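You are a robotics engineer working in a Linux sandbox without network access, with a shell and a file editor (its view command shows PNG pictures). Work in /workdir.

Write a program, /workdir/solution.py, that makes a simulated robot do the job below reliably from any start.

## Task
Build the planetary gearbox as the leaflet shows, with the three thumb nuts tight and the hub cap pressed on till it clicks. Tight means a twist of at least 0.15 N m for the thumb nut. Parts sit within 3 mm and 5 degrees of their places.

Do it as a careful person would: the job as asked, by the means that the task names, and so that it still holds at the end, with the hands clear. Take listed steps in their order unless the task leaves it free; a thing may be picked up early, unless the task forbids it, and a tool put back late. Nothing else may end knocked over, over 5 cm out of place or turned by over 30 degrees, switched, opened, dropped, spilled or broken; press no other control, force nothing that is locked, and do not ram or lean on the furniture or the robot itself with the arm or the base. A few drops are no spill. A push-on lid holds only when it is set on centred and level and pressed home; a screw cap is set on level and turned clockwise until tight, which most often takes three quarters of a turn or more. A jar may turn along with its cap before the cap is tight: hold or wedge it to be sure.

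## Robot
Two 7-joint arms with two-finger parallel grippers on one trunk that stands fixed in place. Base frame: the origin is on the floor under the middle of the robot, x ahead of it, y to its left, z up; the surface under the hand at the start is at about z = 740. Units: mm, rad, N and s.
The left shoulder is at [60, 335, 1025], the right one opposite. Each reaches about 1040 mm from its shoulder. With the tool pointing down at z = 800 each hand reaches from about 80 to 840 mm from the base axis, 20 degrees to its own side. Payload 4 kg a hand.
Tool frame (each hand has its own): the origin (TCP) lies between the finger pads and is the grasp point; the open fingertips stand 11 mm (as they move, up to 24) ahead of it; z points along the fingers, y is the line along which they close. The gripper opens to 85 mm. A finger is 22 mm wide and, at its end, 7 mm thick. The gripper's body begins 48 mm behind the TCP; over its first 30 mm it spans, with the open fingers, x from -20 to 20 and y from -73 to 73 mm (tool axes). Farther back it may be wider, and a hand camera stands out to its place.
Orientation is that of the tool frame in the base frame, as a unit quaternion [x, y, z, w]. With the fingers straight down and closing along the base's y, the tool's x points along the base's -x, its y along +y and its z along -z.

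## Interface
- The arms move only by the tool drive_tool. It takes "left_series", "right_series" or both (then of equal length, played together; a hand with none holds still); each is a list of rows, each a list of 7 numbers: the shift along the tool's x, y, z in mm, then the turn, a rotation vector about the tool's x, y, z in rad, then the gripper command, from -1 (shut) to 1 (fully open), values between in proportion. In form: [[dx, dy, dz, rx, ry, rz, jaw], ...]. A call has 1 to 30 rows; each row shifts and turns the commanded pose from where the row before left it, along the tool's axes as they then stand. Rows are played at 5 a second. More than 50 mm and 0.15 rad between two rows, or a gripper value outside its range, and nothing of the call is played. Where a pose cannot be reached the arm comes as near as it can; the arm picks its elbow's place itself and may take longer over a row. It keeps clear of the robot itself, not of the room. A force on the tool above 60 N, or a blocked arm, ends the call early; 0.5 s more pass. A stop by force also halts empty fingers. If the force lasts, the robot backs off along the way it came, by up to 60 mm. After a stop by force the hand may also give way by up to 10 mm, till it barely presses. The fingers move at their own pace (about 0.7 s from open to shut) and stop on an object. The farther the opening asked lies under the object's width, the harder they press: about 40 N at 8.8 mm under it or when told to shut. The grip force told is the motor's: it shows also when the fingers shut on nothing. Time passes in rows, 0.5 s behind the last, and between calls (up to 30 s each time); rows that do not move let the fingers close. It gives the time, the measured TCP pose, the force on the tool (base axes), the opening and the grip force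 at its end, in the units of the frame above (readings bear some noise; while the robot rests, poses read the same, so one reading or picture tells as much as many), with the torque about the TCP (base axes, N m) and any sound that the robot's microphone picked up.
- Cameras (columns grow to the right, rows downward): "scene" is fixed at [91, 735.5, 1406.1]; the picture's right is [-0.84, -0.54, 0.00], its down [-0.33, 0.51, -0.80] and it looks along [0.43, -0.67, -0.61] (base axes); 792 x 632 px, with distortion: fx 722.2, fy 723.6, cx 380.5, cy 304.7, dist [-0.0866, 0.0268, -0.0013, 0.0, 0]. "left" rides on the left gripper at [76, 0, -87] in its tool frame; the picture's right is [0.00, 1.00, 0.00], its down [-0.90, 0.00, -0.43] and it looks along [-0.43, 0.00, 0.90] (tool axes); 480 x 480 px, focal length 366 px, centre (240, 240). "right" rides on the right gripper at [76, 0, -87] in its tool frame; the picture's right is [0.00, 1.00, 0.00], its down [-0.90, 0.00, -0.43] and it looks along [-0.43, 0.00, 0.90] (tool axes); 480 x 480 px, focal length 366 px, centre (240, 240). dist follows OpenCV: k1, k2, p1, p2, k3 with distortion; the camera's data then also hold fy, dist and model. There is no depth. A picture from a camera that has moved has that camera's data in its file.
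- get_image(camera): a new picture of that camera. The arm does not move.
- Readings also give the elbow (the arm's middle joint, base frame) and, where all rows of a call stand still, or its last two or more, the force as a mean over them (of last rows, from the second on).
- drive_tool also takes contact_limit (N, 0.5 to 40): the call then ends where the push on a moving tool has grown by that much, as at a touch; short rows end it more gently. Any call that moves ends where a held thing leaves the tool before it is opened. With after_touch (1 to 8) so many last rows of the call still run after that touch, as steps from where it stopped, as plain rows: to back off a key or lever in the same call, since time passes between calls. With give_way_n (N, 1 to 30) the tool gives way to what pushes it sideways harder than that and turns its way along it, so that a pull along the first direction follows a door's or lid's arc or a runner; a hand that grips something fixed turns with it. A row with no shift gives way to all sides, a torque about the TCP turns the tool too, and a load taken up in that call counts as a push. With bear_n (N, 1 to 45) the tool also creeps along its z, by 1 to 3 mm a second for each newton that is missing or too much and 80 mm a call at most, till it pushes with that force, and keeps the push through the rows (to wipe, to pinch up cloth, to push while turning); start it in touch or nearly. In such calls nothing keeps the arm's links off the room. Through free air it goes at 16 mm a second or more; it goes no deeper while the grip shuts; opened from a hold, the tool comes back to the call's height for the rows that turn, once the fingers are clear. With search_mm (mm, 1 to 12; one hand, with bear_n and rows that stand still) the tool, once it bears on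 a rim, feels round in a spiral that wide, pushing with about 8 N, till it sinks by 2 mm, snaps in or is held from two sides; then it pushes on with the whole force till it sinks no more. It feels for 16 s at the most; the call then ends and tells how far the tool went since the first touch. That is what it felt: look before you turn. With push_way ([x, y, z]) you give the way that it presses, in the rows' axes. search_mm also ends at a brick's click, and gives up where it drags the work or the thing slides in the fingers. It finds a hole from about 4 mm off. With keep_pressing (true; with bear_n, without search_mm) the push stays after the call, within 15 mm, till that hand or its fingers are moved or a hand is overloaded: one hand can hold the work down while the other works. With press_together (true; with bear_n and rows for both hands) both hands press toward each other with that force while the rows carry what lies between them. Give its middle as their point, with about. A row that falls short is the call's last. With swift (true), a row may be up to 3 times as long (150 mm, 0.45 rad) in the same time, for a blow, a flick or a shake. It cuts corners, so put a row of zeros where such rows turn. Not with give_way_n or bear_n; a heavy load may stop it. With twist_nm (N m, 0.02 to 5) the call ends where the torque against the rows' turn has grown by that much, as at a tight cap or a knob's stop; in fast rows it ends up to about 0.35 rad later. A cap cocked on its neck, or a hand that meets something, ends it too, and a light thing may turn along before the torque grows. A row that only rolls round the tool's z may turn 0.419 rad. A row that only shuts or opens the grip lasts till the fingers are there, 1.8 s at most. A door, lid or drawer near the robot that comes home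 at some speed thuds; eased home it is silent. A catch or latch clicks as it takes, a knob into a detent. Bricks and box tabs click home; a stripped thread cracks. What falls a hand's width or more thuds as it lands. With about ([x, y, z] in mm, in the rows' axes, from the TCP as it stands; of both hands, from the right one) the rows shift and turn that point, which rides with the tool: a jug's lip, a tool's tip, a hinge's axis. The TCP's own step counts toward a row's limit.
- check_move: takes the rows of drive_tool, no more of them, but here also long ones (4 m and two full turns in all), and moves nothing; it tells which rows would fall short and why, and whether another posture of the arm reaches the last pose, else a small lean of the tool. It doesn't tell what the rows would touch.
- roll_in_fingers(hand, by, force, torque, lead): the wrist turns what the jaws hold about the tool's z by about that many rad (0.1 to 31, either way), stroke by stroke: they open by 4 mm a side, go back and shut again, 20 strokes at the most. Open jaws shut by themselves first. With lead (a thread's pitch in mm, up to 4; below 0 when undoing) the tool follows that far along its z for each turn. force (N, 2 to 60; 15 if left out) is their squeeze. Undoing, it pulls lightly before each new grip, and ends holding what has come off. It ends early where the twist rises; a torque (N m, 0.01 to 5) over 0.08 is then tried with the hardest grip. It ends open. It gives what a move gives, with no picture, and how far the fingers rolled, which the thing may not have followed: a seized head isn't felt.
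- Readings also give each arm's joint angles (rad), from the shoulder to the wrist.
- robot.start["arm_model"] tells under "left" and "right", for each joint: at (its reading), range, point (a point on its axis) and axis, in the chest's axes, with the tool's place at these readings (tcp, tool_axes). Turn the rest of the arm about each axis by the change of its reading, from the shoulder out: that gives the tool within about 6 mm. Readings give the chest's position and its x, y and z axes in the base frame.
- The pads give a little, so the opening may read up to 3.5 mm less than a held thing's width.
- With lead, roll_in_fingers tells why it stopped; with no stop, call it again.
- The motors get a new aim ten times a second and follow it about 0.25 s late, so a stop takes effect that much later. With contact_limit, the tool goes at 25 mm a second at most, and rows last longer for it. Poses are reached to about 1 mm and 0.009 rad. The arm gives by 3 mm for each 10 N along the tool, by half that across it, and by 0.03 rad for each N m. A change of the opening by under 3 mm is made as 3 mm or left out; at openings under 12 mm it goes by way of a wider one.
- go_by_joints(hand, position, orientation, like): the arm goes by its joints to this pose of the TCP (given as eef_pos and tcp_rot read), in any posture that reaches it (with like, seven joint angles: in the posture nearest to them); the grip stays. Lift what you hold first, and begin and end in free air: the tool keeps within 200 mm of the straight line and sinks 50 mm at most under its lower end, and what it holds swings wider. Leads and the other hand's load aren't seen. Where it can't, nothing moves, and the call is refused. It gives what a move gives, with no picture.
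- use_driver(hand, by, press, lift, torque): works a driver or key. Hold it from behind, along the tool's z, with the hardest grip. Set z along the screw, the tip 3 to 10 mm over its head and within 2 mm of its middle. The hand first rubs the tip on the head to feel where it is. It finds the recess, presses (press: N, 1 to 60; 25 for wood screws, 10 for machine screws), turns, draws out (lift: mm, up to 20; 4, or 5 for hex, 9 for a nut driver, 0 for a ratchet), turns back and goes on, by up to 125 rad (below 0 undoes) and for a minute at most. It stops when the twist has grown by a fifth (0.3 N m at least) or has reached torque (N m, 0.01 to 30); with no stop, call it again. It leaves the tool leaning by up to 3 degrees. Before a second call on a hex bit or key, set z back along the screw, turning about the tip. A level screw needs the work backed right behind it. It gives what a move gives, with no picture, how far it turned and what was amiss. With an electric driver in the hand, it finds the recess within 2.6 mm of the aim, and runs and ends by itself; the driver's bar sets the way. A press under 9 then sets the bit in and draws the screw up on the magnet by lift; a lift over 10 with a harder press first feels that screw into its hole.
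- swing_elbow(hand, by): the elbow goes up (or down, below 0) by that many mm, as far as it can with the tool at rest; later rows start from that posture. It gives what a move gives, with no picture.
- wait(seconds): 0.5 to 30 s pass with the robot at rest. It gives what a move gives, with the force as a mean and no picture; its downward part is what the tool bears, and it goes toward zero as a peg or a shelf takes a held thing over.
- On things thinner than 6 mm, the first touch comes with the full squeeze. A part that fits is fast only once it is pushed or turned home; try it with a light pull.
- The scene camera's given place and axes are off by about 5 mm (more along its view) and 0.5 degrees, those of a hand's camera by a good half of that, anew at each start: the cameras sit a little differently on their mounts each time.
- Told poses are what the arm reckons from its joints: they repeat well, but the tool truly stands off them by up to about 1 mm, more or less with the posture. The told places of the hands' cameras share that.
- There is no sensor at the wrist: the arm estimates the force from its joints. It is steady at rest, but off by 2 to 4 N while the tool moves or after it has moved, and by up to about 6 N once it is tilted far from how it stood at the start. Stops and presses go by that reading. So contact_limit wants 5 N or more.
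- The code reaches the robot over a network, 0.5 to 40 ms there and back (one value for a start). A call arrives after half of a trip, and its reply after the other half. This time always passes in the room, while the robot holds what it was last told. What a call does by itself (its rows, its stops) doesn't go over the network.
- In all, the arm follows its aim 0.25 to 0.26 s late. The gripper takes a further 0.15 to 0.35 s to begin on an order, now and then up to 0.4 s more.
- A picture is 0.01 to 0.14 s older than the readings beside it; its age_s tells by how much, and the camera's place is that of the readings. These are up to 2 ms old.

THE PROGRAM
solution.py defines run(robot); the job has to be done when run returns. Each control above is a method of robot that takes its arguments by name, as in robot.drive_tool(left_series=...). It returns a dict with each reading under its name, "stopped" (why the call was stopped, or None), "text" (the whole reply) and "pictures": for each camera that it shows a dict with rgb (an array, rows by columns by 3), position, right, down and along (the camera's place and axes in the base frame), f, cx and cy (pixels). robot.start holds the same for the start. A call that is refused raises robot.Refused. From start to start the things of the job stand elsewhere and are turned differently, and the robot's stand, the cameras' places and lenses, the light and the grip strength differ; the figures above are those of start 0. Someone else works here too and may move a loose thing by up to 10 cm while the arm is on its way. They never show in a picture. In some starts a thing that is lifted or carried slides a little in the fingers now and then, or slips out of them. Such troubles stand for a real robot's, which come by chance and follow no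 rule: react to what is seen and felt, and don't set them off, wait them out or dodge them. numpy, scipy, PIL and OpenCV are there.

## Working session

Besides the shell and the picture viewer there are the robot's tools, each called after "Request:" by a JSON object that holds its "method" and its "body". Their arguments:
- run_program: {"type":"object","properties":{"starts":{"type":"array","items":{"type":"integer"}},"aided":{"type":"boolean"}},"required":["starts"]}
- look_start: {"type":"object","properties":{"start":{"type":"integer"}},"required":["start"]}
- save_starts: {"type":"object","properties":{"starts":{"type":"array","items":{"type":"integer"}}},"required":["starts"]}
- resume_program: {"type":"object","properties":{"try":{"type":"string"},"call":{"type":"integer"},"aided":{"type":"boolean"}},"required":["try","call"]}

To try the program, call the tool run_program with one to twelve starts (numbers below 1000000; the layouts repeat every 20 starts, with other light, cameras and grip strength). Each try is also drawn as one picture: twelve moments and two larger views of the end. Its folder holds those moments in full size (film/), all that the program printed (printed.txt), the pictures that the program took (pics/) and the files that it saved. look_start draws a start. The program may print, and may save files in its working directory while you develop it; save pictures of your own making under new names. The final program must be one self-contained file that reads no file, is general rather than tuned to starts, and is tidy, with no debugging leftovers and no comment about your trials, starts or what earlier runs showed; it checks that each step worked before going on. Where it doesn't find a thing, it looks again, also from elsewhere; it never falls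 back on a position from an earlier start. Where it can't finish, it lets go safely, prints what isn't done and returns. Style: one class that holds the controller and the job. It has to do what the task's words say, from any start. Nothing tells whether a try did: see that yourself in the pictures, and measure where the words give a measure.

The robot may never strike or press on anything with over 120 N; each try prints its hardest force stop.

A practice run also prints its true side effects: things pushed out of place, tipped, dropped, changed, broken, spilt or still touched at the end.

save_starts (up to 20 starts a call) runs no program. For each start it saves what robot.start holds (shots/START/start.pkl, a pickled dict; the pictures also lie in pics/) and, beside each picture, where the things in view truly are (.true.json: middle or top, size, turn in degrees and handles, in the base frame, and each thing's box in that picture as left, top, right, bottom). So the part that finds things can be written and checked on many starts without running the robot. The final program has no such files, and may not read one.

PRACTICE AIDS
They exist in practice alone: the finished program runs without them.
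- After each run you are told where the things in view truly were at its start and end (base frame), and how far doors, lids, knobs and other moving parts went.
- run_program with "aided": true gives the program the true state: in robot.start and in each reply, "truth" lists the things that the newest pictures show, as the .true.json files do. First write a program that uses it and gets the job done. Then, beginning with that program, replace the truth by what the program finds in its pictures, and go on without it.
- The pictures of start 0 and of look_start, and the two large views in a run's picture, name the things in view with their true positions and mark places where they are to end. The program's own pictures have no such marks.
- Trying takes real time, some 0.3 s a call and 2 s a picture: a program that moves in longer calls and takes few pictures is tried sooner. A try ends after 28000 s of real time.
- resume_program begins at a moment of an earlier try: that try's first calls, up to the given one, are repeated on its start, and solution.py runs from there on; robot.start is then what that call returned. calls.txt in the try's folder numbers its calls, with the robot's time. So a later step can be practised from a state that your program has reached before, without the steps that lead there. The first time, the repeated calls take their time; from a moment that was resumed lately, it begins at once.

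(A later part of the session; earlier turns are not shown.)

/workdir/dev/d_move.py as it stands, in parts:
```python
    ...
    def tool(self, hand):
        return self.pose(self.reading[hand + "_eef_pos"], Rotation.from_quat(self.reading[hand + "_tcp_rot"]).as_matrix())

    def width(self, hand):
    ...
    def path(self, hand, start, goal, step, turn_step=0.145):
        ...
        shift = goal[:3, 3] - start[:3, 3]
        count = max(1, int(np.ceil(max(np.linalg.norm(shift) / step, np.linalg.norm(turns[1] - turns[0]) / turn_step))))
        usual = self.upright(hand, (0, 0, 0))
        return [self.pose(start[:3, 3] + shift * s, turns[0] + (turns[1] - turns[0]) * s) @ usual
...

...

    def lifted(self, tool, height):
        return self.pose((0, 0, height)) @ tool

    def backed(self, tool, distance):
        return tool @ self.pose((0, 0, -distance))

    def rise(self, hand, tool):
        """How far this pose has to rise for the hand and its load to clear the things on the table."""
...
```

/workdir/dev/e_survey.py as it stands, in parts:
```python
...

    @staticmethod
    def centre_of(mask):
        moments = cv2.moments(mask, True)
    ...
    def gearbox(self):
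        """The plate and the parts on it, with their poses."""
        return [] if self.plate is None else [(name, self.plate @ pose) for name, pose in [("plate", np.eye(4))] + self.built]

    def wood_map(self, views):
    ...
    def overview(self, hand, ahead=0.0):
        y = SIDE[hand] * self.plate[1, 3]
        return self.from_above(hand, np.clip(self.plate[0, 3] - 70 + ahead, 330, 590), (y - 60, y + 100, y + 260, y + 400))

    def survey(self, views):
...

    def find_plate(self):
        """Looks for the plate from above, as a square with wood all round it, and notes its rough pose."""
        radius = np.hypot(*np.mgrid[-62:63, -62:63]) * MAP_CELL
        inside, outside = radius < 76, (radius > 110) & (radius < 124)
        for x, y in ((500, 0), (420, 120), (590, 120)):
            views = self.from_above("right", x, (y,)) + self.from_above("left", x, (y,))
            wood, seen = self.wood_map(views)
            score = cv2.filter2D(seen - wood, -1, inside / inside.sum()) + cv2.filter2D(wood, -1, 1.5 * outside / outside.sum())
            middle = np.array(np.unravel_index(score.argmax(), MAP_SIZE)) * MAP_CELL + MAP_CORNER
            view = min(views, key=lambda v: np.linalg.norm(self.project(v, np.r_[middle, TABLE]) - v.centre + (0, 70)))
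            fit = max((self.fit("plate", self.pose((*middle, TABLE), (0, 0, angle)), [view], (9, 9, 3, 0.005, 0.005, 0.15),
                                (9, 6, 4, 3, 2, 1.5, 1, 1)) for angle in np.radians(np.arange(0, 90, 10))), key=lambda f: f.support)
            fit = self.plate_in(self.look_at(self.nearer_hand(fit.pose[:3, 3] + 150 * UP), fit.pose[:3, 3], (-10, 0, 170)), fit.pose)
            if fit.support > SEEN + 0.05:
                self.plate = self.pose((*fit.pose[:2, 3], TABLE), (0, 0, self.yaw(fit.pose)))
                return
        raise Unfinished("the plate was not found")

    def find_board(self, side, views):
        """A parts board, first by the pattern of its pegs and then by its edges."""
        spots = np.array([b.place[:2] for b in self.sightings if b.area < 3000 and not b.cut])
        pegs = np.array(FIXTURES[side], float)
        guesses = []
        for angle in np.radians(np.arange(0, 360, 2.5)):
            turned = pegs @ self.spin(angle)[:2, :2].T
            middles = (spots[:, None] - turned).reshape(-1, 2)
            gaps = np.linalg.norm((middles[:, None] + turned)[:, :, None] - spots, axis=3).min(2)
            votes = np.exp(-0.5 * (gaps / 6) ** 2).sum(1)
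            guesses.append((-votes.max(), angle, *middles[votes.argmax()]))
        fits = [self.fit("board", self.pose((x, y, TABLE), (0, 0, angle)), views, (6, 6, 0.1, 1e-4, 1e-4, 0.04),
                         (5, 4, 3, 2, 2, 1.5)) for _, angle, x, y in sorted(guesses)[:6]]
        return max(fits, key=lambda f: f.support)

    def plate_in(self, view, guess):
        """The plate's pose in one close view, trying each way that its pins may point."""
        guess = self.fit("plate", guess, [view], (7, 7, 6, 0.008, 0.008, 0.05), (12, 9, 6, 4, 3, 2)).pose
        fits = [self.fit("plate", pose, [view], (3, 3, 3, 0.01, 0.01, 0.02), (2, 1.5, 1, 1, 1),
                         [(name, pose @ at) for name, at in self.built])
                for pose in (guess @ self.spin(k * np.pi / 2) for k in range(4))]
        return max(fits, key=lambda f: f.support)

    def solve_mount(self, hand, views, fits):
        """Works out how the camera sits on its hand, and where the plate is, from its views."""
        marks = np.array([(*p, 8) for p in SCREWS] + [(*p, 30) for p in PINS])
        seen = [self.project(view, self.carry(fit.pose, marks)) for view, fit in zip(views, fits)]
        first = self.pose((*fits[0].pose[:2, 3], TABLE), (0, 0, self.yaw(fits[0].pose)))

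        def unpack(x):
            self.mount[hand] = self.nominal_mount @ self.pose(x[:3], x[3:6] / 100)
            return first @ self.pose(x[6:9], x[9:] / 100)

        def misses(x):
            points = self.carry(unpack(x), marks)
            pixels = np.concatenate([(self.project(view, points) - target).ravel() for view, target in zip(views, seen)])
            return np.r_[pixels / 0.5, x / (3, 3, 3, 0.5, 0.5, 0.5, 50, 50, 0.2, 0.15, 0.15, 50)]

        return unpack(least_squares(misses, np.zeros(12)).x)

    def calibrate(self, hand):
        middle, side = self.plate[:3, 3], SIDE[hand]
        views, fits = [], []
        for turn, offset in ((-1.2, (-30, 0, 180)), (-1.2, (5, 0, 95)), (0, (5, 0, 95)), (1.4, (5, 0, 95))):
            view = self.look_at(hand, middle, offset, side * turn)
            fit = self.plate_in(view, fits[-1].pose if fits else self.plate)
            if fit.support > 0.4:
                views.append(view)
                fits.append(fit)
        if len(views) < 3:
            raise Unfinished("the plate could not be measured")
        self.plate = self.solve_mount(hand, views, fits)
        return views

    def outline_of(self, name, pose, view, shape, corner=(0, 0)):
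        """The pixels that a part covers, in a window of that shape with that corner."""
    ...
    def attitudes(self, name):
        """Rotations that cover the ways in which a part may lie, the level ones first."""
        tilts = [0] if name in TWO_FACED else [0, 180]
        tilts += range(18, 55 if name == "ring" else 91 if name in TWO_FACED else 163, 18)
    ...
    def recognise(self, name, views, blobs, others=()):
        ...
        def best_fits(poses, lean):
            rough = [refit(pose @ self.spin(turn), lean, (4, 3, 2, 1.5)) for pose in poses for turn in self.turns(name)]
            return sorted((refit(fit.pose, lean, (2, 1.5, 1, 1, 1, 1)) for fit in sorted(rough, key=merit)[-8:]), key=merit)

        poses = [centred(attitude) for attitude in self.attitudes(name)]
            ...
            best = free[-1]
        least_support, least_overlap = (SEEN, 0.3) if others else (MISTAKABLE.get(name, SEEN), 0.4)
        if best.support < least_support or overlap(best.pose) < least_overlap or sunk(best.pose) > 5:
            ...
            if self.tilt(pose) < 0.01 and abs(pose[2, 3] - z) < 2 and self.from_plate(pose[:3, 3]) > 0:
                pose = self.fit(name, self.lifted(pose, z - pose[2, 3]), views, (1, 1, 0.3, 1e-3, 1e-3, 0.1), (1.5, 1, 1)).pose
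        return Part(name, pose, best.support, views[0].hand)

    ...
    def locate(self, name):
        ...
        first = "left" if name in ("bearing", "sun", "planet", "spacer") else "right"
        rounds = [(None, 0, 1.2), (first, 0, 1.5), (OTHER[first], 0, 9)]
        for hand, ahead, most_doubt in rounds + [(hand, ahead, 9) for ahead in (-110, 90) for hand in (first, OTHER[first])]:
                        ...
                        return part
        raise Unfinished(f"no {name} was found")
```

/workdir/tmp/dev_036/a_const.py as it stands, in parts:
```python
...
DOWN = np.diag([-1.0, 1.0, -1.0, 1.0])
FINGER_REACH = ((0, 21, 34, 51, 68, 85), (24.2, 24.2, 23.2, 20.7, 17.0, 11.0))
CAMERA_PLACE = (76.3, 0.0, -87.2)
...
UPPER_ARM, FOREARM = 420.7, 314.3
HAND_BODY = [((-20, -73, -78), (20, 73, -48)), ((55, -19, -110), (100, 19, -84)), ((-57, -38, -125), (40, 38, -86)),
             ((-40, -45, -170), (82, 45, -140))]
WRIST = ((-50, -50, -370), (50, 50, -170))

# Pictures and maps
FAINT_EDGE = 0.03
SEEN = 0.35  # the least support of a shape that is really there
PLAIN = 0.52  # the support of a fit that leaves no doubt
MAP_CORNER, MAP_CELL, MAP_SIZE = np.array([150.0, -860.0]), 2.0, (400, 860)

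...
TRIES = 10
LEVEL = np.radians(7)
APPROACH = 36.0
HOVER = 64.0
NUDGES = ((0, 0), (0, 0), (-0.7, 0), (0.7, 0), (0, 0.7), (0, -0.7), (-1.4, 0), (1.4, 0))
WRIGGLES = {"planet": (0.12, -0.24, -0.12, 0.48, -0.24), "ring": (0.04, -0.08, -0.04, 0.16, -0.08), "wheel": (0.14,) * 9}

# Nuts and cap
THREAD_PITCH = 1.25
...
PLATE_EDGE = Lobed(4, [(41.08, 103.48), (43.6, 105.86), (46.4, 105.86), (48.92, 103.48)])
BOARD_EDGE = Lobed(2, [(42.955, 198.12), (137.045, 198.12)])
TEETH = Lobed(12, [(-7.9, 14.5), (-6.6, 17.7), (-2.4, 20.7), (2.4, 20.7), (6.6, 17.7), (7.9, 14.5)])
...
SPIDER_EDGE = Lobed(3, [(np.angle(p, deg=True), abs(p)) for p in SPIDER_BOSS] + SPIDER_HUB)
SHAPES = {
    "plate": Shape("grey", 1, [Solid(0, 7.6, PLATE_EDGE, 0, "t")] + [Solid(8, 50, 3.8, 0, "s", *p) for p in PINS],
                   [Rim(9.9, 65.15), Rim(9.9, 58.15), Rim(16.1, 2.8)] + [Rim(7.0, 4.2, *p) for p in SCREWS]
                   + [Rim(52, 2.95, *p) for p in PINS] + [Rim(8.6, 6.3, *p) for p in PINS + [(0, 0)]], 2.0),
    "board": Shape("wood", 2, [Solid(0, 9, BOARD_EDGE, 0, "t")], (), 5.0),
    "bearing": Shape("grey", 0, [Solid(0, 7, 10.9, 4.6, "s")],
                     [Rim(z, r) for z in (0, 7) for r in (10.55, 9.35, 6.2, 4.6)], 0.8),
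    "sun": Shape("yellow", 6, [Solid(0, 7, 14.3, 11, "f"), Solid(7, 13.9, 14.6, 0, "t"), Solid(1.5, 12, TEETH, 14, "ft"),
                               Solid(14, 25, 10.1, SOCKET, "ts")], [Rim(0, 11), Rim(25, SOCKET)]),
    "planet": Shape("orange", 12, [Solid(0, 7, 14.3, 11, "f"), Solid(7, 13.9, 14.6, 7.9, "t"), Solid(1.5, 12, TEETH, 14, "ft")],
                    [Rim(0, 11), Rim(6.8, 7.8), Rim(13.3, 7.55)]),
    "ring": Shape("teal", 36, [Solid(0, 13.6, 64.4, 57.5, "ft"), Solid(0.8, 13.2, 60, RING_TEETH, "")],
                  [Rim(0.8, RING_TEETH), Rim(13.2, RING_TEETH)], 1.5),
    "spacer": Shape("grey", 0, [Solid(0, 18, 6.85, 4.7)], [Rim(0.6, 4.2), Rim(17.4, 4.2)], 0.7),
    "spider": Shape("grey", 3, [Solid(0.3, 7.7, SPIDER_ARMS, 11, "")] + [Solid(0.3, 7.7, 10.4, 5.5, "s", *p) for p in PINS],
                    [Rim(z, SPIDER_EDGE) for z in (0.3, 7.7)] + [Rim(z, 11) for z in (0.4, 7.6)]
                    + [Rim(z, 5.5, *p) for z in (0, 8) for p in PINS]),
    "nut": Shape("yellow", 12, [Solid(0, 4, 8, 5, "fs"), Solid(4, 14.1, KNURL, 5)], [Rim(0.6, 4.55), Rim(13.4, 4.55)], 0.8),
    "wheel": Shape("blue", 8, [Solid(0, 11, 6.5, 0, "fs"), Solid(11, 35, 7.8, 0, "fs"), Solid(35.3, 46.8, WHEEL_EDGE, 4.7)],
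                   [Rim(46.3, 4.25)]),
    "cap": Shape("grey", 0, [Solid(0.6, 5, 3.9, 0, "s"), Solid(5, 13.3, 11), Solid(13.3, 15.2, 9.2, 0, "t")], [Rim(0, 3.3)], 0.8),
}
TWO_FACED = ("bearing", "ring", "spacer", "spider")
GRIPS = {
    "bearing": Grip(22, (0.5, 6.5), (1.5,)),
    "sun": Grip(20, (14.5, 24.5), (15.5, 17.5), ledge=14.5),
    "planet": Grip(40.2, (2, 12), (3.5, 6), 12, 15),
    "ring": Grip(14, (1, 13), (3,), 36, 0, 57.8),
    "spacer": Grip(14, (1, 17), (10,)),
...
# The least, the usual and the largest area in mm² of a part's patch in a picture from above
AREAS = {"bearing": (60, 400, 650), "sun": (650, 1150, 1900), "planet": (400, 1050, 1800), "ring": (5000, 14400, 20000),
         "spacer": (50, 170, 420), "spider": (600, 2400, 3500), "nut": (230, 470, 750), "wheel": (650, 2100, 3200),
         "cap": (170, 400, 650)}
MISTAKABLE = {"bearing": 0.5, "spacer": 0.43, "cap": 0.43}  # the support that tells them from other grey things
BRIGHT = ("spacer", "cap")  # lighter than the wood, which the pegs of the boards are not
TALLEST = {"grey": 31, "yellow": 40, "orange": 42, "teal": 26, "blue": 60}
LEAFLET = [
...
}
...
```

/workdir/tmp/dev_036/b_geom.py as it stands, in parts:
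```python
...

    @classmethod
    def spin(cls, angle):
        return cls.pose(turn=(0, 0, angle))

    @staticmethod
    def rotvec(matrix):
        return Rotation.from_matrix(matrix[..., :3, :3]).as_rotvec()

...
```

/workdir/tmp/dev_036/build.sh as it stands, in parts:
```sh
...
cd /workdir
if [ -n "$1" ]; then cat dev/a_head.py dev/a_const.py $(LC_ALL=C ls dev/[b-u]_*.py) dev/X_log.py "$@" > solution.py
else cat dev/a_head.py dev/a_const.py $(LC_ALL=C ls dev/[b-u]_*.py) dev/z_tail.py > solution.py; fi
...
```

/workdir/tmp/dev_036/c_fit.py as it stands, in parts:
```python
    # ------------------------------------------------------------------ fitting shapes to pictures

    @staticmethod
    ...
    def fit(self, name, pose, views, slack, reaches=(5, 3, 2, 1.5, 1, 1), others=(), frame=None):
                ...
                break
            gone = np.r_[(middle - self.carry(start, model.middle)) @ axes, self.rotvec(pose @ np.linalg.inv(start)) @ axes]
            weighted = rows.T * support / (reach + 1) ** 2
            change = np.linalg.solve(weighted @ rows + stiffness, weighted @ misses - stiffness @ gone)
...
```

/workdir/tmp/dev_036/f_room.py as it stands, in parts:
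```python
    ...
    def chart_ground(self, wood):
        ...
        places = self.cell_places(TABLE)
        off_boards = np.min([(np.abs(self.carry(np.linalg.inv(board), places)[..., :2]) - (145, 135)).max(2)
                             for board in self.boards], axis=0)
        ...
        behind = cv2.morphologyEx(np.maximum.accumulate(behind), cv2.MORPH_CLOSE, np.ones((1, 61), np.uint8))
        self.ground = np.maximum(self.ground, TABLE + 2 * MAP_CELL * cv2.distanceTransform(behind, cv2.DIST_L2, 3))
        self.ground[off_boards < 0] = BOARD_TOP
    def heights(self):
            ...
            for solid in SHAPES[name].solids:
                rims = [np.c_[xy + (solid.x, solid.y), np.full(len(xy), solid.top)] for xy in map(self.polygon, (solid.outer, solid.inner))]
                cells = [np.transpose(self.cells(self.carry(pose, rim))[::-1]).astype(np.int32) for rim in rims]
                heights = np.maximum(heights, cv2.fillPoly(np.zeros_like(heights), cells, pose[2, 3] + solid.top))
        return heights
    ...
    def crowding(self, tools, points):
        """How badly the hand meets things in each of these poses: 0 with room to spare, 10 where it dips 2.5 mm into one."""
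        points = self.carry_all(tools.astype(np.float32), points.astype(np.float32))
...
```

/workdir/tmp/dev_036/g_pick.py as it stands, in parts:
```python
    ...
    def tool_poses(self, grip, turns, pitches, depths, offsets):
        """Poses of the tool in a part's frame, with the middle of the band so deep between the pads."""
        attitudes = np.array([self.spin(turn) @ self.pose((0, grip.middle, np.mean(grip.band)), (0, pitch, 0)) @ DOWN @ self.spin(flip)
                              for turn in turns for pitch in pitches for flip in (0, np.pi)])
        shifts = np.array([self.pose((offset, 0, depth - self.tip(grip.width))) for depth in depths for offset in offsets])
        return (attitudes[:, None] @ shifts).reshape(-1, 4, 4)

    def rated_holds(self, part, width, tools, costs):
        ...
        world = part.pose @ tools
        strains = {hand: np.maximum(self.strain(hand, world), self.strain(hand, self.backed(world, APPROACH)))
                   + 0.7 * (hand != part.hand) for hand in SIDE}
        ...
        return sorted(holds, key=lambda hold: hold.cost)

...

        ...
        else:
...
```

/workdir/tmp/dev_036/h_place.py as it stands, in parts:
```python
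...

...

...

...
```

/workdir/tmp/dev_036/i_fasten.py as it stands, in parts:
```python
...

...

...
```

```bash
cd /workdir && cat > tmp/e4.py <<'E'
from ed import *
between('e_survey.py','    def find_plate(self):','    def plate_in(self','''    def find_plate(self):
        """Looks for the plate from above, as a square with wood all round it, and notes its rough pose."""
        radius = np.hypot(*np.mgrid[-62:63, -62:63]) * MAP_CELL
        inside, outside = radius < 76, (radius > 110) & (radius < 124)
        for x, y in ((500, 0), (420, 120), (590, 120)):
            views = self.from_above("right", x, (y,)) + self.from_above("left", x, (y,))
            wood, seen = self.wood_map(views)
            score = cv2.filter2D(seen - wood, -1, inside / inside.sum())
            score += cv2.filter2D(wood, -1, 1.5 * outside / outside.sum())
            middle = self.cell_places(TABLE)[np.unravel_index(score.argmax(), MAP_SIZE)]
            view = min(views, key=lambda v: np.linalg.norm(self.project(v, middle) - v.centre + (0, 70)))
            guesses = [self.pose(middle, angle * UP) for angle in np.radians(np.arange(0, 90, 10))]
            rough = self.best(self.fit("plate", guess, [view], (9, 9, 3, 0.005, 0.005, 0.15), (9, 6, 4, 3, 2, 1.5, 1, 1))
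                              for guess in guesses).pose
            hand = self.nearer_hand(rough[:3, 3] + 150 * UP)
            fit = self.plate_in(self.look_at(hand, rough[:3, 3], (-10, 0, 170)), rough)
            if fit.support > SURE:
                self.plate = self.on_table(fit.pose)
                return
        raise Unfinished("the plate was not found")

    def board_in(self, hand, views):
        """The parts board on this hand's side, first by the pattern of its pegs and then by its edges."""
        spots = np.array([b.place[:2] for b in self.note_sightings(views) if b.area < 3000 and not b.cut])
        guesses = []
        for angle in np.radians(np.arange(0, 360, 2.5)):
            turned = np.array(FIXTURES[hand]) @ self.spin(angle)[:2, :2].T
            middles = (spots[:, None] - turned).reshape(-1, 2)
            gaps = np.linalg.norm((middles[:, None] + turned)[:, :, None] - spots, axis=3).min(2)
            votes = np.exp(-0.5 * (gaps / 6) ** 2).sum(1)
            guesses.append((-votes.max(), angle, *middles[votes.argmax()]))
        return self.best(self.fit("board", self.pose((x, y, TABLE), angle * UP), views,
                                  (6, 6, 0.1, 1e-4, 1e-4, 0.04), (5, 4, 3, 2, 2, 1.5))
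                         for _, angle, x, y in sorted(guesses)[:6])

    def find_board(self, hand, views):
        """The pose of a parts board, from these views or else from others."""
        fits = [self.board_in(hand, views)]
        for ahead in (-110, 90):
            if self.best(fits).support < SURE:
                fits.append(self.board_in(hand, self.overview(hand, ahead)))
        if self.best(fits).support < SEEN - 0.1:
            raise Unfinished(f"the {hand} parts board was not found")
        return self.best(fits).pose

''')
between('e_survey.py','    def solve_mount(self','    def outline_of(self','''    def solve_mount(self, hand, views, fits):
        """Works out how the camera sits on its hand, and where the plate is. Returns whether the views agree."""
        marks = np.array([(*p, 8) for p in SCREWS] + [(*p, 30) for p in PINS])
        seen = np.array([self.project(view, self.carry(fit.pose, marks)) for view, fit in zip(views, fits)])

        def misses(x):
            self.mount[hand] = self.nominal_mount @ self.pose(x[:3], x[3:6] / 100)
            self.plate = self.on_table(fits[0].pose) @ self.pose(x[6:9], x[9:] / 100)
            return (np.array([self.project(view, self.carry(self.plate, marks)) for view in views]) - seen).ravel()

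        slack = (3, 3, 3, 0.5, 0.5, 0.5, 50, 50, 0.2, 0.15, 0.15, 50)
        solved = least_squares(lambda x: np.r_[misses(x) / 0.5, x / slack], np.zeros(12)).x
        return np.abs(misses(solved)).max() < 2.5

    def calibrate(self, hand):
        """Measures the plate and the camera's mount together, from several sides. Returns the views."""
        for _ in range(3):
            views, fits = [], []
            for turn, offset in ((-1.2, (-30, 0, 180)), (-1.2, (5, 0, 95)), (0, (5, 0, 95)), (1.4, (5, 0, 95))):
                view = self.look_at(hand, self.plate[:3, 3], offset, SIDE[hand] * turn)
                fit = self.plate_in(view, fits[-1].pose if fits else self.plate)
                if fit.support > SURE:
                    views.append(view)
                    fits.append(fit)
            if len(views) > 2 and self.solve_mount(hand, views, fits):
                return views
            self.mount[hand] = self.nominal_mount
            self.find_plate()
        raise Unfinished("the plate could not be measured")

''')
sub('b_geom.py','''    @staticmethod
    def polygon(outline):''','''    @classmethod
    def on_table(cls, pose):
        """The pose set down flat on the table."""
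        return cls.pose((*pose[:2, 3], TABLE), cls.yaw(pose) * UP)

    @staticmethod
    def polygon(outline):''')
sub('a_const.py','''SEEN = 0.35  # the least support of a shape that is really there
PLAIN = 0.52  # the support of a fit that leaves no doubt
''','''# The support of a fit: the least for a shape that is there, for one to rely on, and for one that leaves no doubt
SEEN, SURE, PLAIN = 0.35, 0.4, 0.52
''')
sub('j_job.py','''        self.sightings = self.note_sightings(wide["left"]) + self.note_sightings(wide["right"])
        self.boards = [self.find_board(hand, wide[hand]).pose for hand in SIDE]
''','''        self.boards = [self.find_board(hand, wide[hand]) for hand in SIDE]
''')
sub('h_place.py','''        if fit.support > SEEN + 0.05:
            self.plate = fit.pose
        return fit.support > SEEN + 0.05''','''        if fit.support > SURE:
            self.plate = fit.pose
        return fit.support > SURE''')
E
PYTHONPATH=tmp python3 tmp/e4.py; cat > tmp/t69.py <<'E'
__import__('sys').path.insert(0,'/workdir/dev')
from vis import *
for run in sorted(glob.glob('runs/03[367]*')+glob.glob('runs/028*')):
    g,V=load2(run[5:]); out=[]
    at_view(g,19); g.ground=np.where(g.ground>TABLE+500,g.ground,TABLE).astype(np.float32); g.built=[]
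    for k,h in enumerate(SIDE):
        i=7 if V[7].hand==h else 15
        f=g.board_in(h,V[i:i+4]); d=g.beside(f.pose[:3,3],g.boards[k][:3,3]); a=np.degrees(g.wrap(g.yaw(f.pose)-g.yaw(g.boards[k]),np.pi))
        out.append(f's{f.support:.2f} d{d:.1f} a{a:.1f}')
    print(run[5:],*out,flush=True)
E
python3 tmp/t69.py; sh dev/build.sh; awk 'length>120{print FILENAME": "FNR": "length}' dev/[a-j]_*.py
```

```text
028_start22 s0.76 d0.0 a0.0 s0.64 d0.0 a0.0
028_start24 s0.65 d0.0 a0.0 s0.66 d0.0 a0.0
028_start30 s0.70 d0.0 a0.0 s0.65 d0.0 a0.0
028_start36 s0.69 d0.0 a0.0 s0.56 d0.0 a0.0
028_start38 s0.64 d0.0 a0.0 s0.67 d0.0 a0.0
028_start39 s0.65 d0.0 a0.0 s0.56 d0.0 a0.0
033_start0 s0.68 d0.0 a-0.0 s0.69 d0.0 a0.0
033_start25 s0.65 d0.0 a0.0 s0.60 d0.0 a0.0
033_start27 s0.70 d0.0 a0.0 s0.63 d0.0 a-0.0
033_start31 s0.65 d526.8 a6.2 s0.64 d0.0 a0.0
033_start34 s0.70 d0.0 a0.0 s0.64 d0.0 a0.0
033_start35 s0.67 d0.0 a0.0 s0.68 d0.0 a0.0
033_start6 s0.62 d0.0 a-0.0 s0.64 d0.0 a0.0
033_start9 s0.66 d0.0 a0.0 s0.70 d0.0 a0.0
036_start16 s0.63 d0.0 a0.0 s0.69 d0.0 a0.0
036_start18 s0.67 d0.0 a0.0 s0.63 d0.0 a0.0
036_start19 s0.70 d0.0 a0.0 s0.61 d0.0 a0.0
036_start21 s0.73 d0.0 a0.0 s0.71 d0.0 a0.0
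036_start23 s0.73 d0.0 a0.0 s0.67 d0.0 a0.0
036_start33 s0.58 d0.0 a0.0 s0.75 d0.0 a0.0
036_start37 s0.58 d0.0 a0.0 s0.65 d0.0 a0.0
036_start9 s0.64 d0.0 a0.0 s0.70 d0.0 a0.0
037_start27 s0.73 d0.0 a-0.0 s0.61 d0.0 a0.0
037_start40 s0.67 d0.0 a0.0 s0.67 d0.0 a0.0
037_start41 s0.62 d0.0 a0.0 s0.71 d0.0 a0.0
037_start42 s0.75 d0.0 a-0.0 s0.65 d0.0 a0.0
037_start45 s0.67 d0.0 a-0.0 s0.65 d0.0 a-0.0
037_start46 s0.63 d0.0 a0.0 s0.64 d0.0 a0.0
037_start47 s0.71 d0.0 a0.0 s0.66 d0.0 a0.0
037_start53 s0.66 d0.0 a0.0 s0.75 d0.0 a0.0
dev/a_const.py: 53: 121
dev/a_const.py: 87: 121
dev/a_const.py: 89: 128
dev/a_const.py: 94: 124
dev/a_const.py: 97: 124
dev/a_const.py: 98: 124
dev/a_const.py: 100: 130
dev/c_fit.py: 157: 124
dev/d_move.py: 5: 122
dev/e_survey.py: 92: 126
dev/e_survey.py: 113: 123
dev/e_survey.py: 149: 121
dev/e_survey.py: 294: 124
dev/e_survey.py: 314: 127
dev/e_survey.py: 398: 125
dev/e_survey.py: 401: 121
dev/e_survey.py: 404: 127
dev/f_room.py: 33: 125
dev/f_room.py: 34: 128
dev/f_room.py: 35: 135
dev/f_room.py: 46: 140
dev/f_room.py: 86: 125
dev/g_pick.py: 6: 135
dev/g_pick.py: 8: 123
dev/g_pick.py: 20: 136
dev/g_pick.py: 27: 125
dev/g_pick.py: 28: 131
dev/g_pick.py: 69: 126
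dev/g_pick.py: 85: 130
dev/g_pick.py: 87: 122
dev/g_pick.py: 152: 123
dev/g_pick.py: 163: 128
dev/g_pick.py: 165: 124
dev/h_place.py: 18: 126
dev/h_place.py: 24: 145
dev/h_place.py: 32: 130
dev/h_place.py: 75: 123
dev/h_place.py: 89: 122
dev/h_place.py: 115: 128
dev/h_place.py: 130: 121
dev/h_place.py: 134: 128
dev/h_place.py: 136: 138
dev/i_fasten.py: 109: 123
dev/i_fasten.py: 114: 123
```

```bash
cd /workdir && cat > tmp/t70.py <<'E'
__import__('sys').path.insert(0,'/workdir/dev')
from vis import *
g,V=load2('033_start31'); at_view(g,19); g.built=[]
i=7 if V[7].hand=='left' else 15
print([b[:3,3] for b in g.boards], g.plate[:3,3], g.board_in('left',V[i:i+4]).pose[:3,3])
E
python3 tmp/t70.py
```

```text
[array([ 592.35, -326.56,  740.  ]), array([ 590.93, -324.91,  739.93])] [592.63 -48.83 740.  ] [559.76 199.23 739.92]
```

```bash
cd /workdir && cat > tmp/e5.py <<'E'
from ed import *
A='a_const.py'
sub(A,'''WRIGGLES = {"planet": (0.12, -0.24, -0.12, 0.48, -0.24), "ring": (0.04, -0.08, -0.04, 0.16, -0.08), "wheel": (0.14,) * 9}
''','''WRIGGLES = {"planet": (0.12, -0.24, -0.12, 0.48, -0.24), "ring": (0.04, -0.08, -0.04, 0.16, -0.08),
            "wheel": (0.14,) * 9}
''')
between(A,'SHAPES = {','TWO_FACED','''SHAPES = {
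    "plate": Shape("grey", 1, [Solid(0, 7.6, PLATE_EDGE, 0, "t")] + [Solid(8, 50, 3.8, 0, "s", *p) for p in PINS],
                   [Rim(9.9, 65.15), Rim(9.9, 58.15), Rim(16.1, 2.8)] + [Rim(7.0, 4.2, *p) for p in SCREWS]
                   + [Rim(52, 2.95, *p) for p in PINS] + [Rim(8.6, 6.3, *p) for p in PINS + [(0, 0)]], 2.0),
    "board": Shape("wood", 2, [Solid(0, 9, BOARD_EDGE, 0, "t")], (), 5.0),
    "bearing": Shape("grey", 0, [Solid(0, 7, 10.9, 4.6, "s")],
                     [Rim(z, r) for z in (0, 7) for r in (10.55, 9.35, 6.2, 4.6)], 0.8),
    "sun": Shape("yellow", 6, [Solid(0, 7, 14.3, 11, "f"), Solid(7, 13.9, 14.6, 0, "t"),
                               Solid(1.5, 12, TEETH, 14, "ft"), Solid(14, 25, 10.1, SOCKET, "ts")],
                 [Rim(0, 11), Rim(25, SOCKET)]),
    "planet": Shape("orange", 12, [Solid(0, 7, 14.3, 11, "f"), Solid(7, 13.9, 14.6, 7.9, "t"),
                                   Solid(1.5, 12, TEETH, 14, "ft")],
                    [Rim(0, 11), Rim(6.8, 7.8), Rim(13.3, 7.55)]),
    "ring": Shape("teal", 36, [Solid(0, 13.6, 64.4, 57.5, "ft"), Solid(0.8, 13.2, 60, RING_TEETH, "")],
                  [Rim(0.8, RING_TEETH), Rim(13.2, RING_TEETH)], 1.5),
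    "spacer": Shape("grey", 0, [Solid(0, 18, 6.85, 4.7)], [Rim(0.6, 4.2), Rim(17.4, 4.2)], 0.7),
    "spider": Shape("grey", 3, [Solid(0.3, 7.7, SPIDER_ARMS, 11, "")]
                    + [Solid(0.3, 7.7, 10.4, 5.5, "s", *p) for p in PINS],
                    [Rim(z, SPIDER_EDGE) for z in (0.3, 7.7)] + [Rim(z, 11) for z in (0.4, 7.6)]
                    + [Rim(z, 5.5, *p) for z in (0, 8) for p in PINS]),
    "nut": Shape("yellow", 12, [Solid(0, 4, 8, 5, "fs"), Solid(4, 14.1, KNURL, 5)],
                 [Rim(0.6, 4.55), Rim(13.4, 4.55)], 0.8),
    "wheel": Shape("blue", 8, [Solid(0, 11, 6.5, 0, "fs"), Solid(11, 35, 7.8, 0, "fs"),
                               Solid(35.3, 46.8, WHEEL_EDGE, 4.7)], [Rim(46.3, 4.25)]),
    "cap": Shape("grey", 0, [Solid(0.6, 5, 3.9, 0, "s"), Solid(5, 13.3, 11), Solid(13.3, 15.2, 9.2, 0, "t")],
                 [Rim(0, 3.3)], 0.8),
}
''')
between(A,'AREAS = {','MISTAKABLE','''AREAS = {"bearing": (60, 400, 650), "sun": (650, 1150, 1900), "planet": (400, 1050, 1800),
         "ring": (5000, 14400, 20000), "spacer": (50, 170, 420), "spider": (600, 2400, 3500),
         "nut": (230, 470, 750), "wheel": (650, 2100, 3200), "cap": (170, 400, 650)}
''')
sub(A,'TALLEST = {','# How high a loose part of each colour may stand over the table\nTALLEST = {')
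sub(A,'# Pictures and maps','# Pictures and maps')
sub(A,'FINGER_REACH = (','# Openings, and how far the fingertips stand ahead of the TCP at each\nFINGER_REACH = (')
sub(A,'HAND_BODY = [((-20, -73, -78), (20, 73, -48)), ((55, -19, -110), (100, 19, -84)), ((-57, -38, -125), (40, 38, -86)),\n             ((-40, -45, -170), (82, 45, -140))]',
 '# Low and high corners of boxes in the tool\'s frame\nHAND_BODY = [((-20, -73, -78), (20, 73, -48)), ((55, -19, -110), (100, 19, -84)),\n             ((-57, -38, -125), (40, 38, -86)), ((-40, -45, -170), (82, 45, -140))]')
sub(A,'LEVEL = np.radians(7)\nAPPROACH = 36.0\nHOVER = 64.0\n','LEVEL = np.radians(7)  # a part that leans less than this counts as level\nAPPROACH = 36.0  # how far before its grasp the hand takes a last look\nHOVER = 64.0  # how high over the plate\'s underside a part is brought to the gearbox\n')

sub('c_fit.py','''            gone = np.r_[(middle - self.carry(start, model.middle)) @ axes, self.rotvec(pose @ np.linalg.inv(start)) @ axes]
''','''            shift = middle - self.carry(start, model.middle)
            gone = np.r_[shift @ axes, self.rotvec(pose @ np.linalg.inv(start)) @ axes]
''')
sub('c_fit.py',"    # ------------------------------------------------------------------ fitting shapes","\n    # ------------------------------------------------------------------ fitting shapes") if not open('/workdir/dev/b_geom.py').read().endswith('\n\n') else None
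sub('d_move.py','''        return self.pose(self.reading[hand + "_eef_pos"], Rotation.from_quat(self.reading[hand + "_tcp_rot"]).as_matrix())
''','''        turn = Rotation.from_quat(self.reading[hand + "_tcp_rot"])
        return self.pose(self.reading[hand + "_eef_pos"], turn.as_matrix())
''')
sub('d_move.py','''    def lifted(self, tool, height):
        return self.pose((0, 0, height)) @ tool

    def backed(self, tool, distance):
        return tool @ self.pose((0, 0, -distance))

''','')
sub('b_geom.py','''    @staticmethod
    def rotvec(matrix):''','''    @classmethod
    def lifted(cls, pose, height):
        return cls.pose((0, 0, height)) @ pose

    @classmethod
    def backed(cls, tool, distance):
        return tool @ cls.pose((0, 0, -distance))

    @staticmethod
    def rotvec(matrix):''')
sub('d_move.py','''        count = max(1, int(np.ceil(max(np.linalg.norm(shift) / step, np.linalg.norm(turns[1] - turns[0]) / turn_step))))
''','''        count = np.ceil(max(np.linalg.norm(shift) / step, np.linalg.norm(turns[1] - turns[0]) / turn_step, 1))
''')

S='e_survey.py'
sub(S,'''        return [] if self.plate is None else [(name, self.plate @ pose) for name, pose in [("plate", np.eye(4))] + self.built]
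''','''        if self.plate is None:
            return []
        return [("plate", self.plate)] + [(name, self.plate @ pose) for name, pose in self.built]
''')
sub(S,'''        y = SIDE[hand] * self.plate[1, 3]
        return self.from_above(hand, np.clip(self.plate[0, 3] - 70 + ahead, 330, 590), (y - 60, y + 100, y + 260, y + 400))
''','''        """A row of pictures from the plate out to the end of this hand's half of the table."""
        x, y = np.clip(self.plate[0, 3] - 70 + ahead, 330, 590), SIDE[hand] * self.plate[1, 3]
        return self.from_above(hand, x, (y - 60, y + 100, y + 260, y + 400))
''')
sub(S,'''            guesses = [self.pose(middle, angle * UP) for angle in np.radians(np.arange(0, 90, 10))]
            rough = self.best(self.fit("plate", guess, [view], (9, 9, 3, 0.005, 0.005, 0.15), (9, 6, 4, 3, 2, 1.5, 1, 1))
                              for guess in guesses).pose
''','''            rough = self.best(self.fit("plate", self.pose(middle, angle * UP), [view],
                                       (9, 9, 3, 0.005, 0.005, 0.15), (9, 6, 4, 3, 2, 1.5, 1, 1))
                              for angle in np.radians(np.arange(0, 90, 10))).pose
''')
sub(S,'''            votes = np.exp(-0.5 * (gaps / 6) ** 2).sum(1)
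''','''            votes = np.exp(-0.5 * (gaps / 6) ** 2).sum(1) * (SIDE[hand] * (middles[:, 1] - self.plate[1, 3]) > 0)
''')
sub(S,'''        fits = [self.fit("plate", pose, [view], (3, 3, 3, 0.01, 0.01, 0.02), (2, 1.5, 1, 1, 1),
                         [(name, pose @ at) for name, at in self.built])
                for pose in (guess @ self.spin(k * np.pi / 2) for k in range(4))]
        return max(fits, key=lambda f: f.support)
''','''        return self.best(self.fit("plate", pose, [view], (3, 3, 3, 0.01, 0.01, 0.02), (2, 1.5, 1, 1, 1),
                                  [(name, pose @ at) for name, at in self.built])
                         for pose in (guess @ self.spin(k * np.pi / 2) for k in range(4)))
''')
sub(S,'''            rough = [refit(pose @ self.spin(turn), lean, (4, 3, 2, 1.5)) for pose in poses for turn in self.turns(name)]
            return sorted((refit(fit.pose, lean, (2, 1.5, 1, 1, 1, 1)) for fit in sorted(rough, key=merit)[-8:]), key=merit)
''','''            starts = [pose @ self.spin(turn) for pose in poses for turn in self.turns(name)]
            rough = sorted((refit(start, lean, (4, 3, 2, 1.5)) for start in starts), key=merit)
            return sorted((refit(fit.pose, lean, (2, 1.5, 1, 1, 1, 1)) for fit in rough[-8:]), key=merit)
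''')
sub(S,'''                pose = self.fit(name, self.lifted(pose, z - pose[2, 3]), views, (1, 1, 0.3, 1e-3, 1e-3, 0.1), (1.5, 1, 1)).pose
''','''                resting = self.lifted(pose, z - pose[2, 3])
                pose = self.fit(name, resting, views, (1, 1, 0.3, 1e-3, 1e-3, 0.1), (1.5, 1, 1)).pose
''')
between(S,'        rounds = [(None, 0, 1.2)','        raise Unfinished(f"no {name}','''        rounds = [(None, 0, 1.2), (first, 0, 1.5), (OTHER[first], 0, np.inf)]
        rounds += [(hand, ahead, np.inf) for ahead in (-110, 90) for hand in (first, OTHER[first])]
        for hand, ahead, most_doubt in rounds:
            if hand:
                self.survey(self.overview(hand, ahead))
            for blob in sorted((b for b in self.sightings if self.may_be(name, b)), key=doubt):
                if doubt(blob) < most_doubt and name not in blob.not_a:
                    part = self.inspect(name, blob.place)
                    for other in self.sightings:
                        if other.colour == blob.colour and self.beside(other.place, blob.place) < 15:
                            other.not_a |= set(SHAPES) if part else {name}
                    if part:
                        return part
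''')

F='f_room.py'
between(F,'        off_boards = np.min(','        self.ground = np.maximum(self.ground, TABLE + 2','''        off_boards = np.min([(np.abs(self.carry(np.linalg.inv(board), places)[..., :2]) - BOARD_HALF).max(2)
                             for board in self.boards], axis=0)
        behind = (wood < 0.7) & (self.ground == TABLE) & (places[..., 0] > self.plate[0, 3] + 60)
        behind &= (self.from_plate(places) > 10) & (off_boards > 45)
        behind = cv2.morphologyEx(behind.astype(np.uint8), cv2.MORPH_OPEN, self.square(3))
        joined = cv2.morphologyEx(behind, cv2.MORPH_CLOSE, self.square(11))
        _, patches, sizes, _ = cv2.connectedComponentsWithStats(joined)
        behind &= sizes[patches, cv2.CC_STAT_AREA] * MAP_CELL ** 2 > 3000
        behind = cv2.morphologyEx(np.maximum.accumulate(behind), cv2.MORPH_CLOSE, np.ones((1, 61), np.uint8))
''')
sub(A,'BOARD_EDGE = Lobed(2, [(42.955, 198.12), (137.045, 198.12)])','BOARD_HALF = (145, 135)\nBOARD_EDGE = Lobed(2, [(42.955, 198.12), (137.045, 198.12)])')
sub(F,'''                rims = [np.c_[xy + (solid.x, solid.y), np.full(len(xy), solid.top)] for xy in map(self.polygon, (solid.outer, solid.inner))]
''','''                rims = [np.c_[xy + (solid.x, solid.y), np.full(len(xy), solid.top)]
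                        for xy in map(self.polygon, (solid.outer, solid.inner))]
''')
sub(F,'''        """How badly the hand meets things in each of these poses: 0 with room to spare, 10 where it dips 2.5 mm into one."""''',
'''        """How badly the hand meets things in each pose: 0 with room to spare, 10 where it dips 2.5 mm into one."""''')
import re
for f in ('e_survey.py','f_room.py'):
    p='/workdir/dev/'+f; s=open(p).read()
    s=re.sub(r'np\.ones\(\((\w+), \1\), np\.uint8\)',r'self.square(\1)',s); open(p,'w').write(s)
sub(S,'''    @staticmethod
    def centre_of(mask):''','''    @staticmethod
    def square(size):
        return np.ones((size, size), np.uint8)

    @staticmethod
    def centre_of(mask):''')

P='g_pick.py'
between(P,'        attitudes = np.array([self.spin(turn)','        return (attitudes[:, None]','''        middle = (0, grip.middle, np.mean(grip.band))
        attitudes = np.array([self.spin(turn) @ self.pose(middle, (0, pitch, 0)) @ DOWN @ self.spin(flip)
                              for turn in turns for pitch in pitches for flip in (0, np.pi)])
        shifts = np.array([self.pose((offset, 0, depth - self.tip(grip.width)))
                           for depth in depths for offset in offsets])
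''')
between(P,'        strains = {hand: np.maximum(','        return sorted(holds','''        for bad in self.bad_grasps:
            costs = costs + 8 * (np.linalg.norm((world - bad)[:, :3] * (40, 40, 40, 1), axis=(1, 2)) < 25)
        rough = self.crowding(world, self.tip_corners(width + 7))
        holds = []
        for hand in SIDE:
            strain = np.maximum(self.strain(hand, world), self.strain(hand, self.backed(world, APPROACH)))
            own = costs + strain + 0.7 * (hand != part.hand)
            keep = np.argsort(own + rough)[:300]
            for spare, cost in ((13, 0), (7, 1.5)):
                points = self.hand_points(width, width + spare)
                total = own[keep] + cost + self.crowding(world[keep], points)
                total += 0.5 * self.crowding(self.backed(world[keep], 15), points)
                holds += [Hold(hand, tool, width, width + spare, c) for tool, c in zip(tools[keep], total)]
''')
sub(P,'''        """Holds at any slant, with which the part can be set down upright (lean 0) or on its side (a right angle)."""''',
'''        """Holds at any slant, with which the part can be set down upright (lean 0) or on its side (lean pi / 2)."""''')
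sub(P,'''        tools = [self.spin(2 * np.pi * k / fold) @ self.pose(model.middle + (0, back, 0), (np.pi / 2, 0, 0)) @ self.spin(flip)
                 for k in range(fold) for flip in (0, np.pi)]
''','''        tool = self.pose(model.middle + (0, back, 0), (np.pi / 2, 0, 0))
        tools = [self.spin(2 * np.pi * k / fold) @ tool @ self.spin(flip) for k in range(fold) for flip in (0, np.pi)]
''')
between(P,'        poses = np.array([self.spin(turn) @ resting','        poses = poses.reshape','''        turned = np.array([self.spin(turn) @ resting for turn in np.radians(np.arange(0, 360, 30))])
        poses = turned[:, None].repeat(len(spots), 1)
        poses[..., :3, 3] += spots
        costs = 6 * np.exp((model.radius - room) / 18) + np.abs(spots[:, 1] - self.plate[1, 3]) / 250
        costs = np.tile(costs, len(turned))
''')
sub(P,'''        views = [] if hand == part.hand else [self.look_at(hand, self.middle_of(part.name, part.pose), (55, -30, 95))]
''','''        views = [] if hand == part.hand else [self.look_at(hand, self.middle_of(part.name, part.pose), (55, -30, 95))]
''')
sub(P,'''        fit = self.best(self.fit(part.name, self.pose((x, y, 0)) @ part.pose, views, slack, (3, 2, 1.5, 1), self.gearbox())
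                        for x in (0, -1.5, 1.5) for y in (0, -1.5, 1.5))
''','''        guesses = [self.pose((x, y, 0)) @ part.pose for x in (0, -1.5, 1.5) for y in (0, -1.5, 1.5)]
        fit = self.best(self.fit(part.name, guess, views, slack, (3, 2, 1.5, 1), self.gearbox()) for guess in guesses)
''')
sub(P,'''        self.held = SimpleNamespace(hand=hand, name=part.name, width=hold.width, pose=np.linalg.inv(self.tool(hand)) @ fit.pose)
        self.held.pose[1, 3] = np.linalg.inv(hold.tool)[1, 3]
        around = np.linalg.norm(self.cell_places(0)[..., :2] - part.pose[:2, 3], axis=2) < self.models[part.name].radius + 6
''','''        in_hand = np.linalg.inv(self.tool(hand)) @ fit.pose
        in_hand[1, 3] = np.linalg.inv(hold.tool)[1, 3]  # the fingers centre it between them
        self.held = SimpleNamespace(hand=hand, name=part.name, width=hold.width, pose=in_hand)
        around = self.beside(self.cell_places(0), part.pose[:3, 3]) < self.models[part.name].radius + 6
''')
between(P,'        if self.reach(hand, self.lifted(goal @','','''        tool = goal @ np.linalg.inv(self.held.pose)
        if not self.reach(hand, self.lifted(tool, 20)):
            raise Setback("the free place is out of reach")
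        self.move(hand, *(self.lifted(tool, z) for z in (6, 4, 2, 0.5, -1, -2.5, -4)), step=4, contact_limit=7)
        self.let_go(hand, self.held.width + 10)
''')

H='h_place.py'
sub(H,'''        phase = self.phase(seat)
        targets = np.array([self.pose((seat.x, seat.y, seat.z), (0, 0, phase + 2 * np.pi * k / count)) for k in range(count)])
''','''        turns = self.phase(seat) + 2 * np.pi * np.arange(count) / count
        targets = np.array([self.pose((seat.x, seat.y, seat.z), turn * UP) for turn in turns])
''')
sub(H,'''        costs = (askew / 12) ** 2 + self.strain(hand, self.lifted(world, max(HOVER - seat.z, 10))) + self.crowding(world, body[body[:, 2] < -45])
''','''        costs = self.strain(hand, self.lifted(world, max(HOVER - seat.z, 10)))
        costs += (askew / 12) ** 2 + self.crowding(world, body[body[:, 2] < -45])
''')
sub(H,'''        fit = self.fit("plate", self.plate, [view], (1.5, 1.5, 0.7, 0.002, 0.002, 0.01), (4, 3, 2, 1.5, 1, 1), others)
        if fit.support < 0.55:
            wide = self.fit("plate", self.plate, [view], (6, 6, 0.7, 0.002, 0.002, 0.08), (14, 10, 7, 5, 3, 2, 1.5, 1, 1), others)
            fit = max(fit, wide, key=lambda f: f.support)
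''','''        fit = self.fit("plate", self.plate, [view], (1.5, 1.5, 0.7, 0.002, 0.002, 0.01), (4, 3, 2, 1.5, 1, 1), others)
        if fit.support < 0.55:
            fit = self.best([fit, self.fit("plate", self.plate, [view], (6, 6, 0.7, 0.002, 0.002, 0.08),
                                           (14, 10, 7, 5, 3, 2, 1.5, 1, 1), others)])
''')
sub(H,'''            target = target @ self.spin(self.stroke_start(hand, seat) - self.wrist_turn(hand, self.over(target, HOVER))[2])
''','''            turn = self.wrist_turn(hand, self.over(target, HOVER))[2]
            target = target @ self.spin(self.stroke_start(hand, seat) - turn)
''')
sub(H,'''            self.move(hand, self.lifted(self.aim[hand], seat.entry + 5 - seat.z - self.gap(hand, target)), step=5, rest=1)
''','''            back = seat.entry + 5 - seat.z - self.gap(hand, target)
            self.move(hand, self.lifted(self.aim[hand], back), step=5, rest=1)
''')
sub(H,'''                fit = max((self.fit(name, at @ self.spin(a), [view], (0.3, 0.3, 0.3, 0.003, 0.003, 0.1), (3, 2, 1.5, 1), others)
                           for a in (0, -0.17, 0.17)), key=lambda f: f.support)
                self.built[k] = name, self.pose(pose[:3, 3], (0, 0, self.yaw(np.linalg.inv(self.plate) @ fit.pose)))
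''','''                fit = self.best(self.fit(name, at @ self.spin(turn), [view], (0.3, 0.3, 0.3, 0.003, 0.003, 0.1),
                                         (3, 2, 1.5, 1), others) for turn in (0, -0.17, 0.17))
                self.built[k] = name, self.turned_as(pose[:3, 3], fit.pose)
''')
sub(H,'''    def follow_gears(self, view):''','''    def turned_as(self, place, pose):
        """The upright pose at this place in the plate's frame, turned like the given one on the table."""
        return self.pose(place, self.yaw(np.linalg.inv(self.plate) @ pose) * UP)

    def follow_gears(self, view):''')
between(H,'        fits = [self.fit(seat.name, self.plate @ self.pose((seat.x, seat.y, z)','        self.follow_gears(view)\n        if best','''        guesses = [self.plate @ self.pose((seat.x, seat.y, z), (self.phase(seat) + turn) * UP)
                   for z in np.arange(seat.z, seat.entry + 4, 3.5) for turn in turns]
        fits = [self.fit(seat.name, guess, [view], (0.5, 0.5, 2, 0.03, 0.03, 0.1), (3, 2, 1.5, 1, 1), self.gearbox())
                for guess in guesses]
        low = [fit for fit in fits if fit.pose[2, 3] - self.plate[2, 3] < seat.z + seat.play + 0.5]
        best, seated = max(fits, key=support), max(low, key=support, default=None)
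        if seated and support(seated) > max(SEEN, 0.85 * support(best)):
            self.built.append((seat.name, self.turned_as((seat.x, seat.y, seat.z), seated.pose)))
            best = None
''')
N='i_fasten.py'
sub(N,'''        self.insist(hand, [self.pose(aim[:3, 3] + shift * s, lean * s) @ axes @ self.spin(angle * s) for s in (0.5, 1, 1)])
''','''        self.insist(hand, [self.pose(aim[:3, 3] + shift * s, lean * s) @ axes @ self.spin(angle * s)
                           for s in (0.5, 1, 1)])
''')
sub(N,'''        self.move(hand, self.upright(hand, tool[:3, 3] + 8 * UP, self.wrist_turn(hand, self.aim[hand])[2]), step=9, rest=1)
''','''        turn = self.wrist_turn(hand, self.aim[hand])[2]
        self.move(hand, self.upright(hand, tool[:3, 3] + 8 * UP, turn), step=9, rest=1)
''')
E
PYTHONPATH=tmp python3 tmp/e5.py; sh dev/build.sh; awk 'length>120{print FILENAME": "FNR": "length}' dev/[a-j]_*.py; grep -n -B3 -A1 "^    # ------" solution.py | head -70; wc solution.py
```

```text
198-        self.snug = None
199-        self.clicked = False
200-
201:    # ------------------------------------------------------------------ geometry
202-
--
317-            height=height, middle=np.array([0, 0, height / 2]),
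318-            radius=max(np.linalg.norm(h[:, :2], axis=1).max() for h in hulls))
319-
320:    # ------------------------------------------------------------------ fitting shapes to pictures
321-
--
481-        return Fit(pose, float(support.mean()), len(support))
482-
483-
484:    # ------------------------------------------------------------------ moving
485-
--
700-    def nearer_hand(self, place):
701-        """The hand that best points down on this place; the one at work, if it does about as well."""
702-        return min(SIDE, key=lambda hand: self.strain(hand, self.upright(hand, place)) + 2 * (hand != self.working))
703:    # ------------------------------------------------------------------ finding things
704-
--
1119-                        return part
1120-        raise Unfinished(f"no {name} was found")
1121-
1122:    # ------------------------------------------------------------------ keeping clear of things
1123-
--
1223-            raise Setback("there is no free place on the table")
1224-        return self.cell_places(TABLE)[::10, ::10][room > radius], room[room > radius]
1225-
1226:    # ------------------------------------------------------------------ taking parts
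1227-
--
1424-        self.move(hand, *(self.lifted(tool, z) for z in (6, 4, 2, 0.5, -1, -2.5, -4)), step=4, contact_limit=7)
1425-        self.let_go(hand, self.held.width + 10)
1426-
1427:    # ------------------------------------------------------------------ fitting parts
1428-
--
1573-            return Part(seat.name, best.pose, best.support, view.hand)
1574-        return None
1575-
1576:    # ------------------------------------------------------------------ the nuts and the cap
1577-
--
1728-        if not self.clicked:
1729-            raise Setback("the cap has not clicked")
1730-
1731:    # ------------------------------------------------------------------ the job
1732-
  1844  12152 101090 solution.py
```

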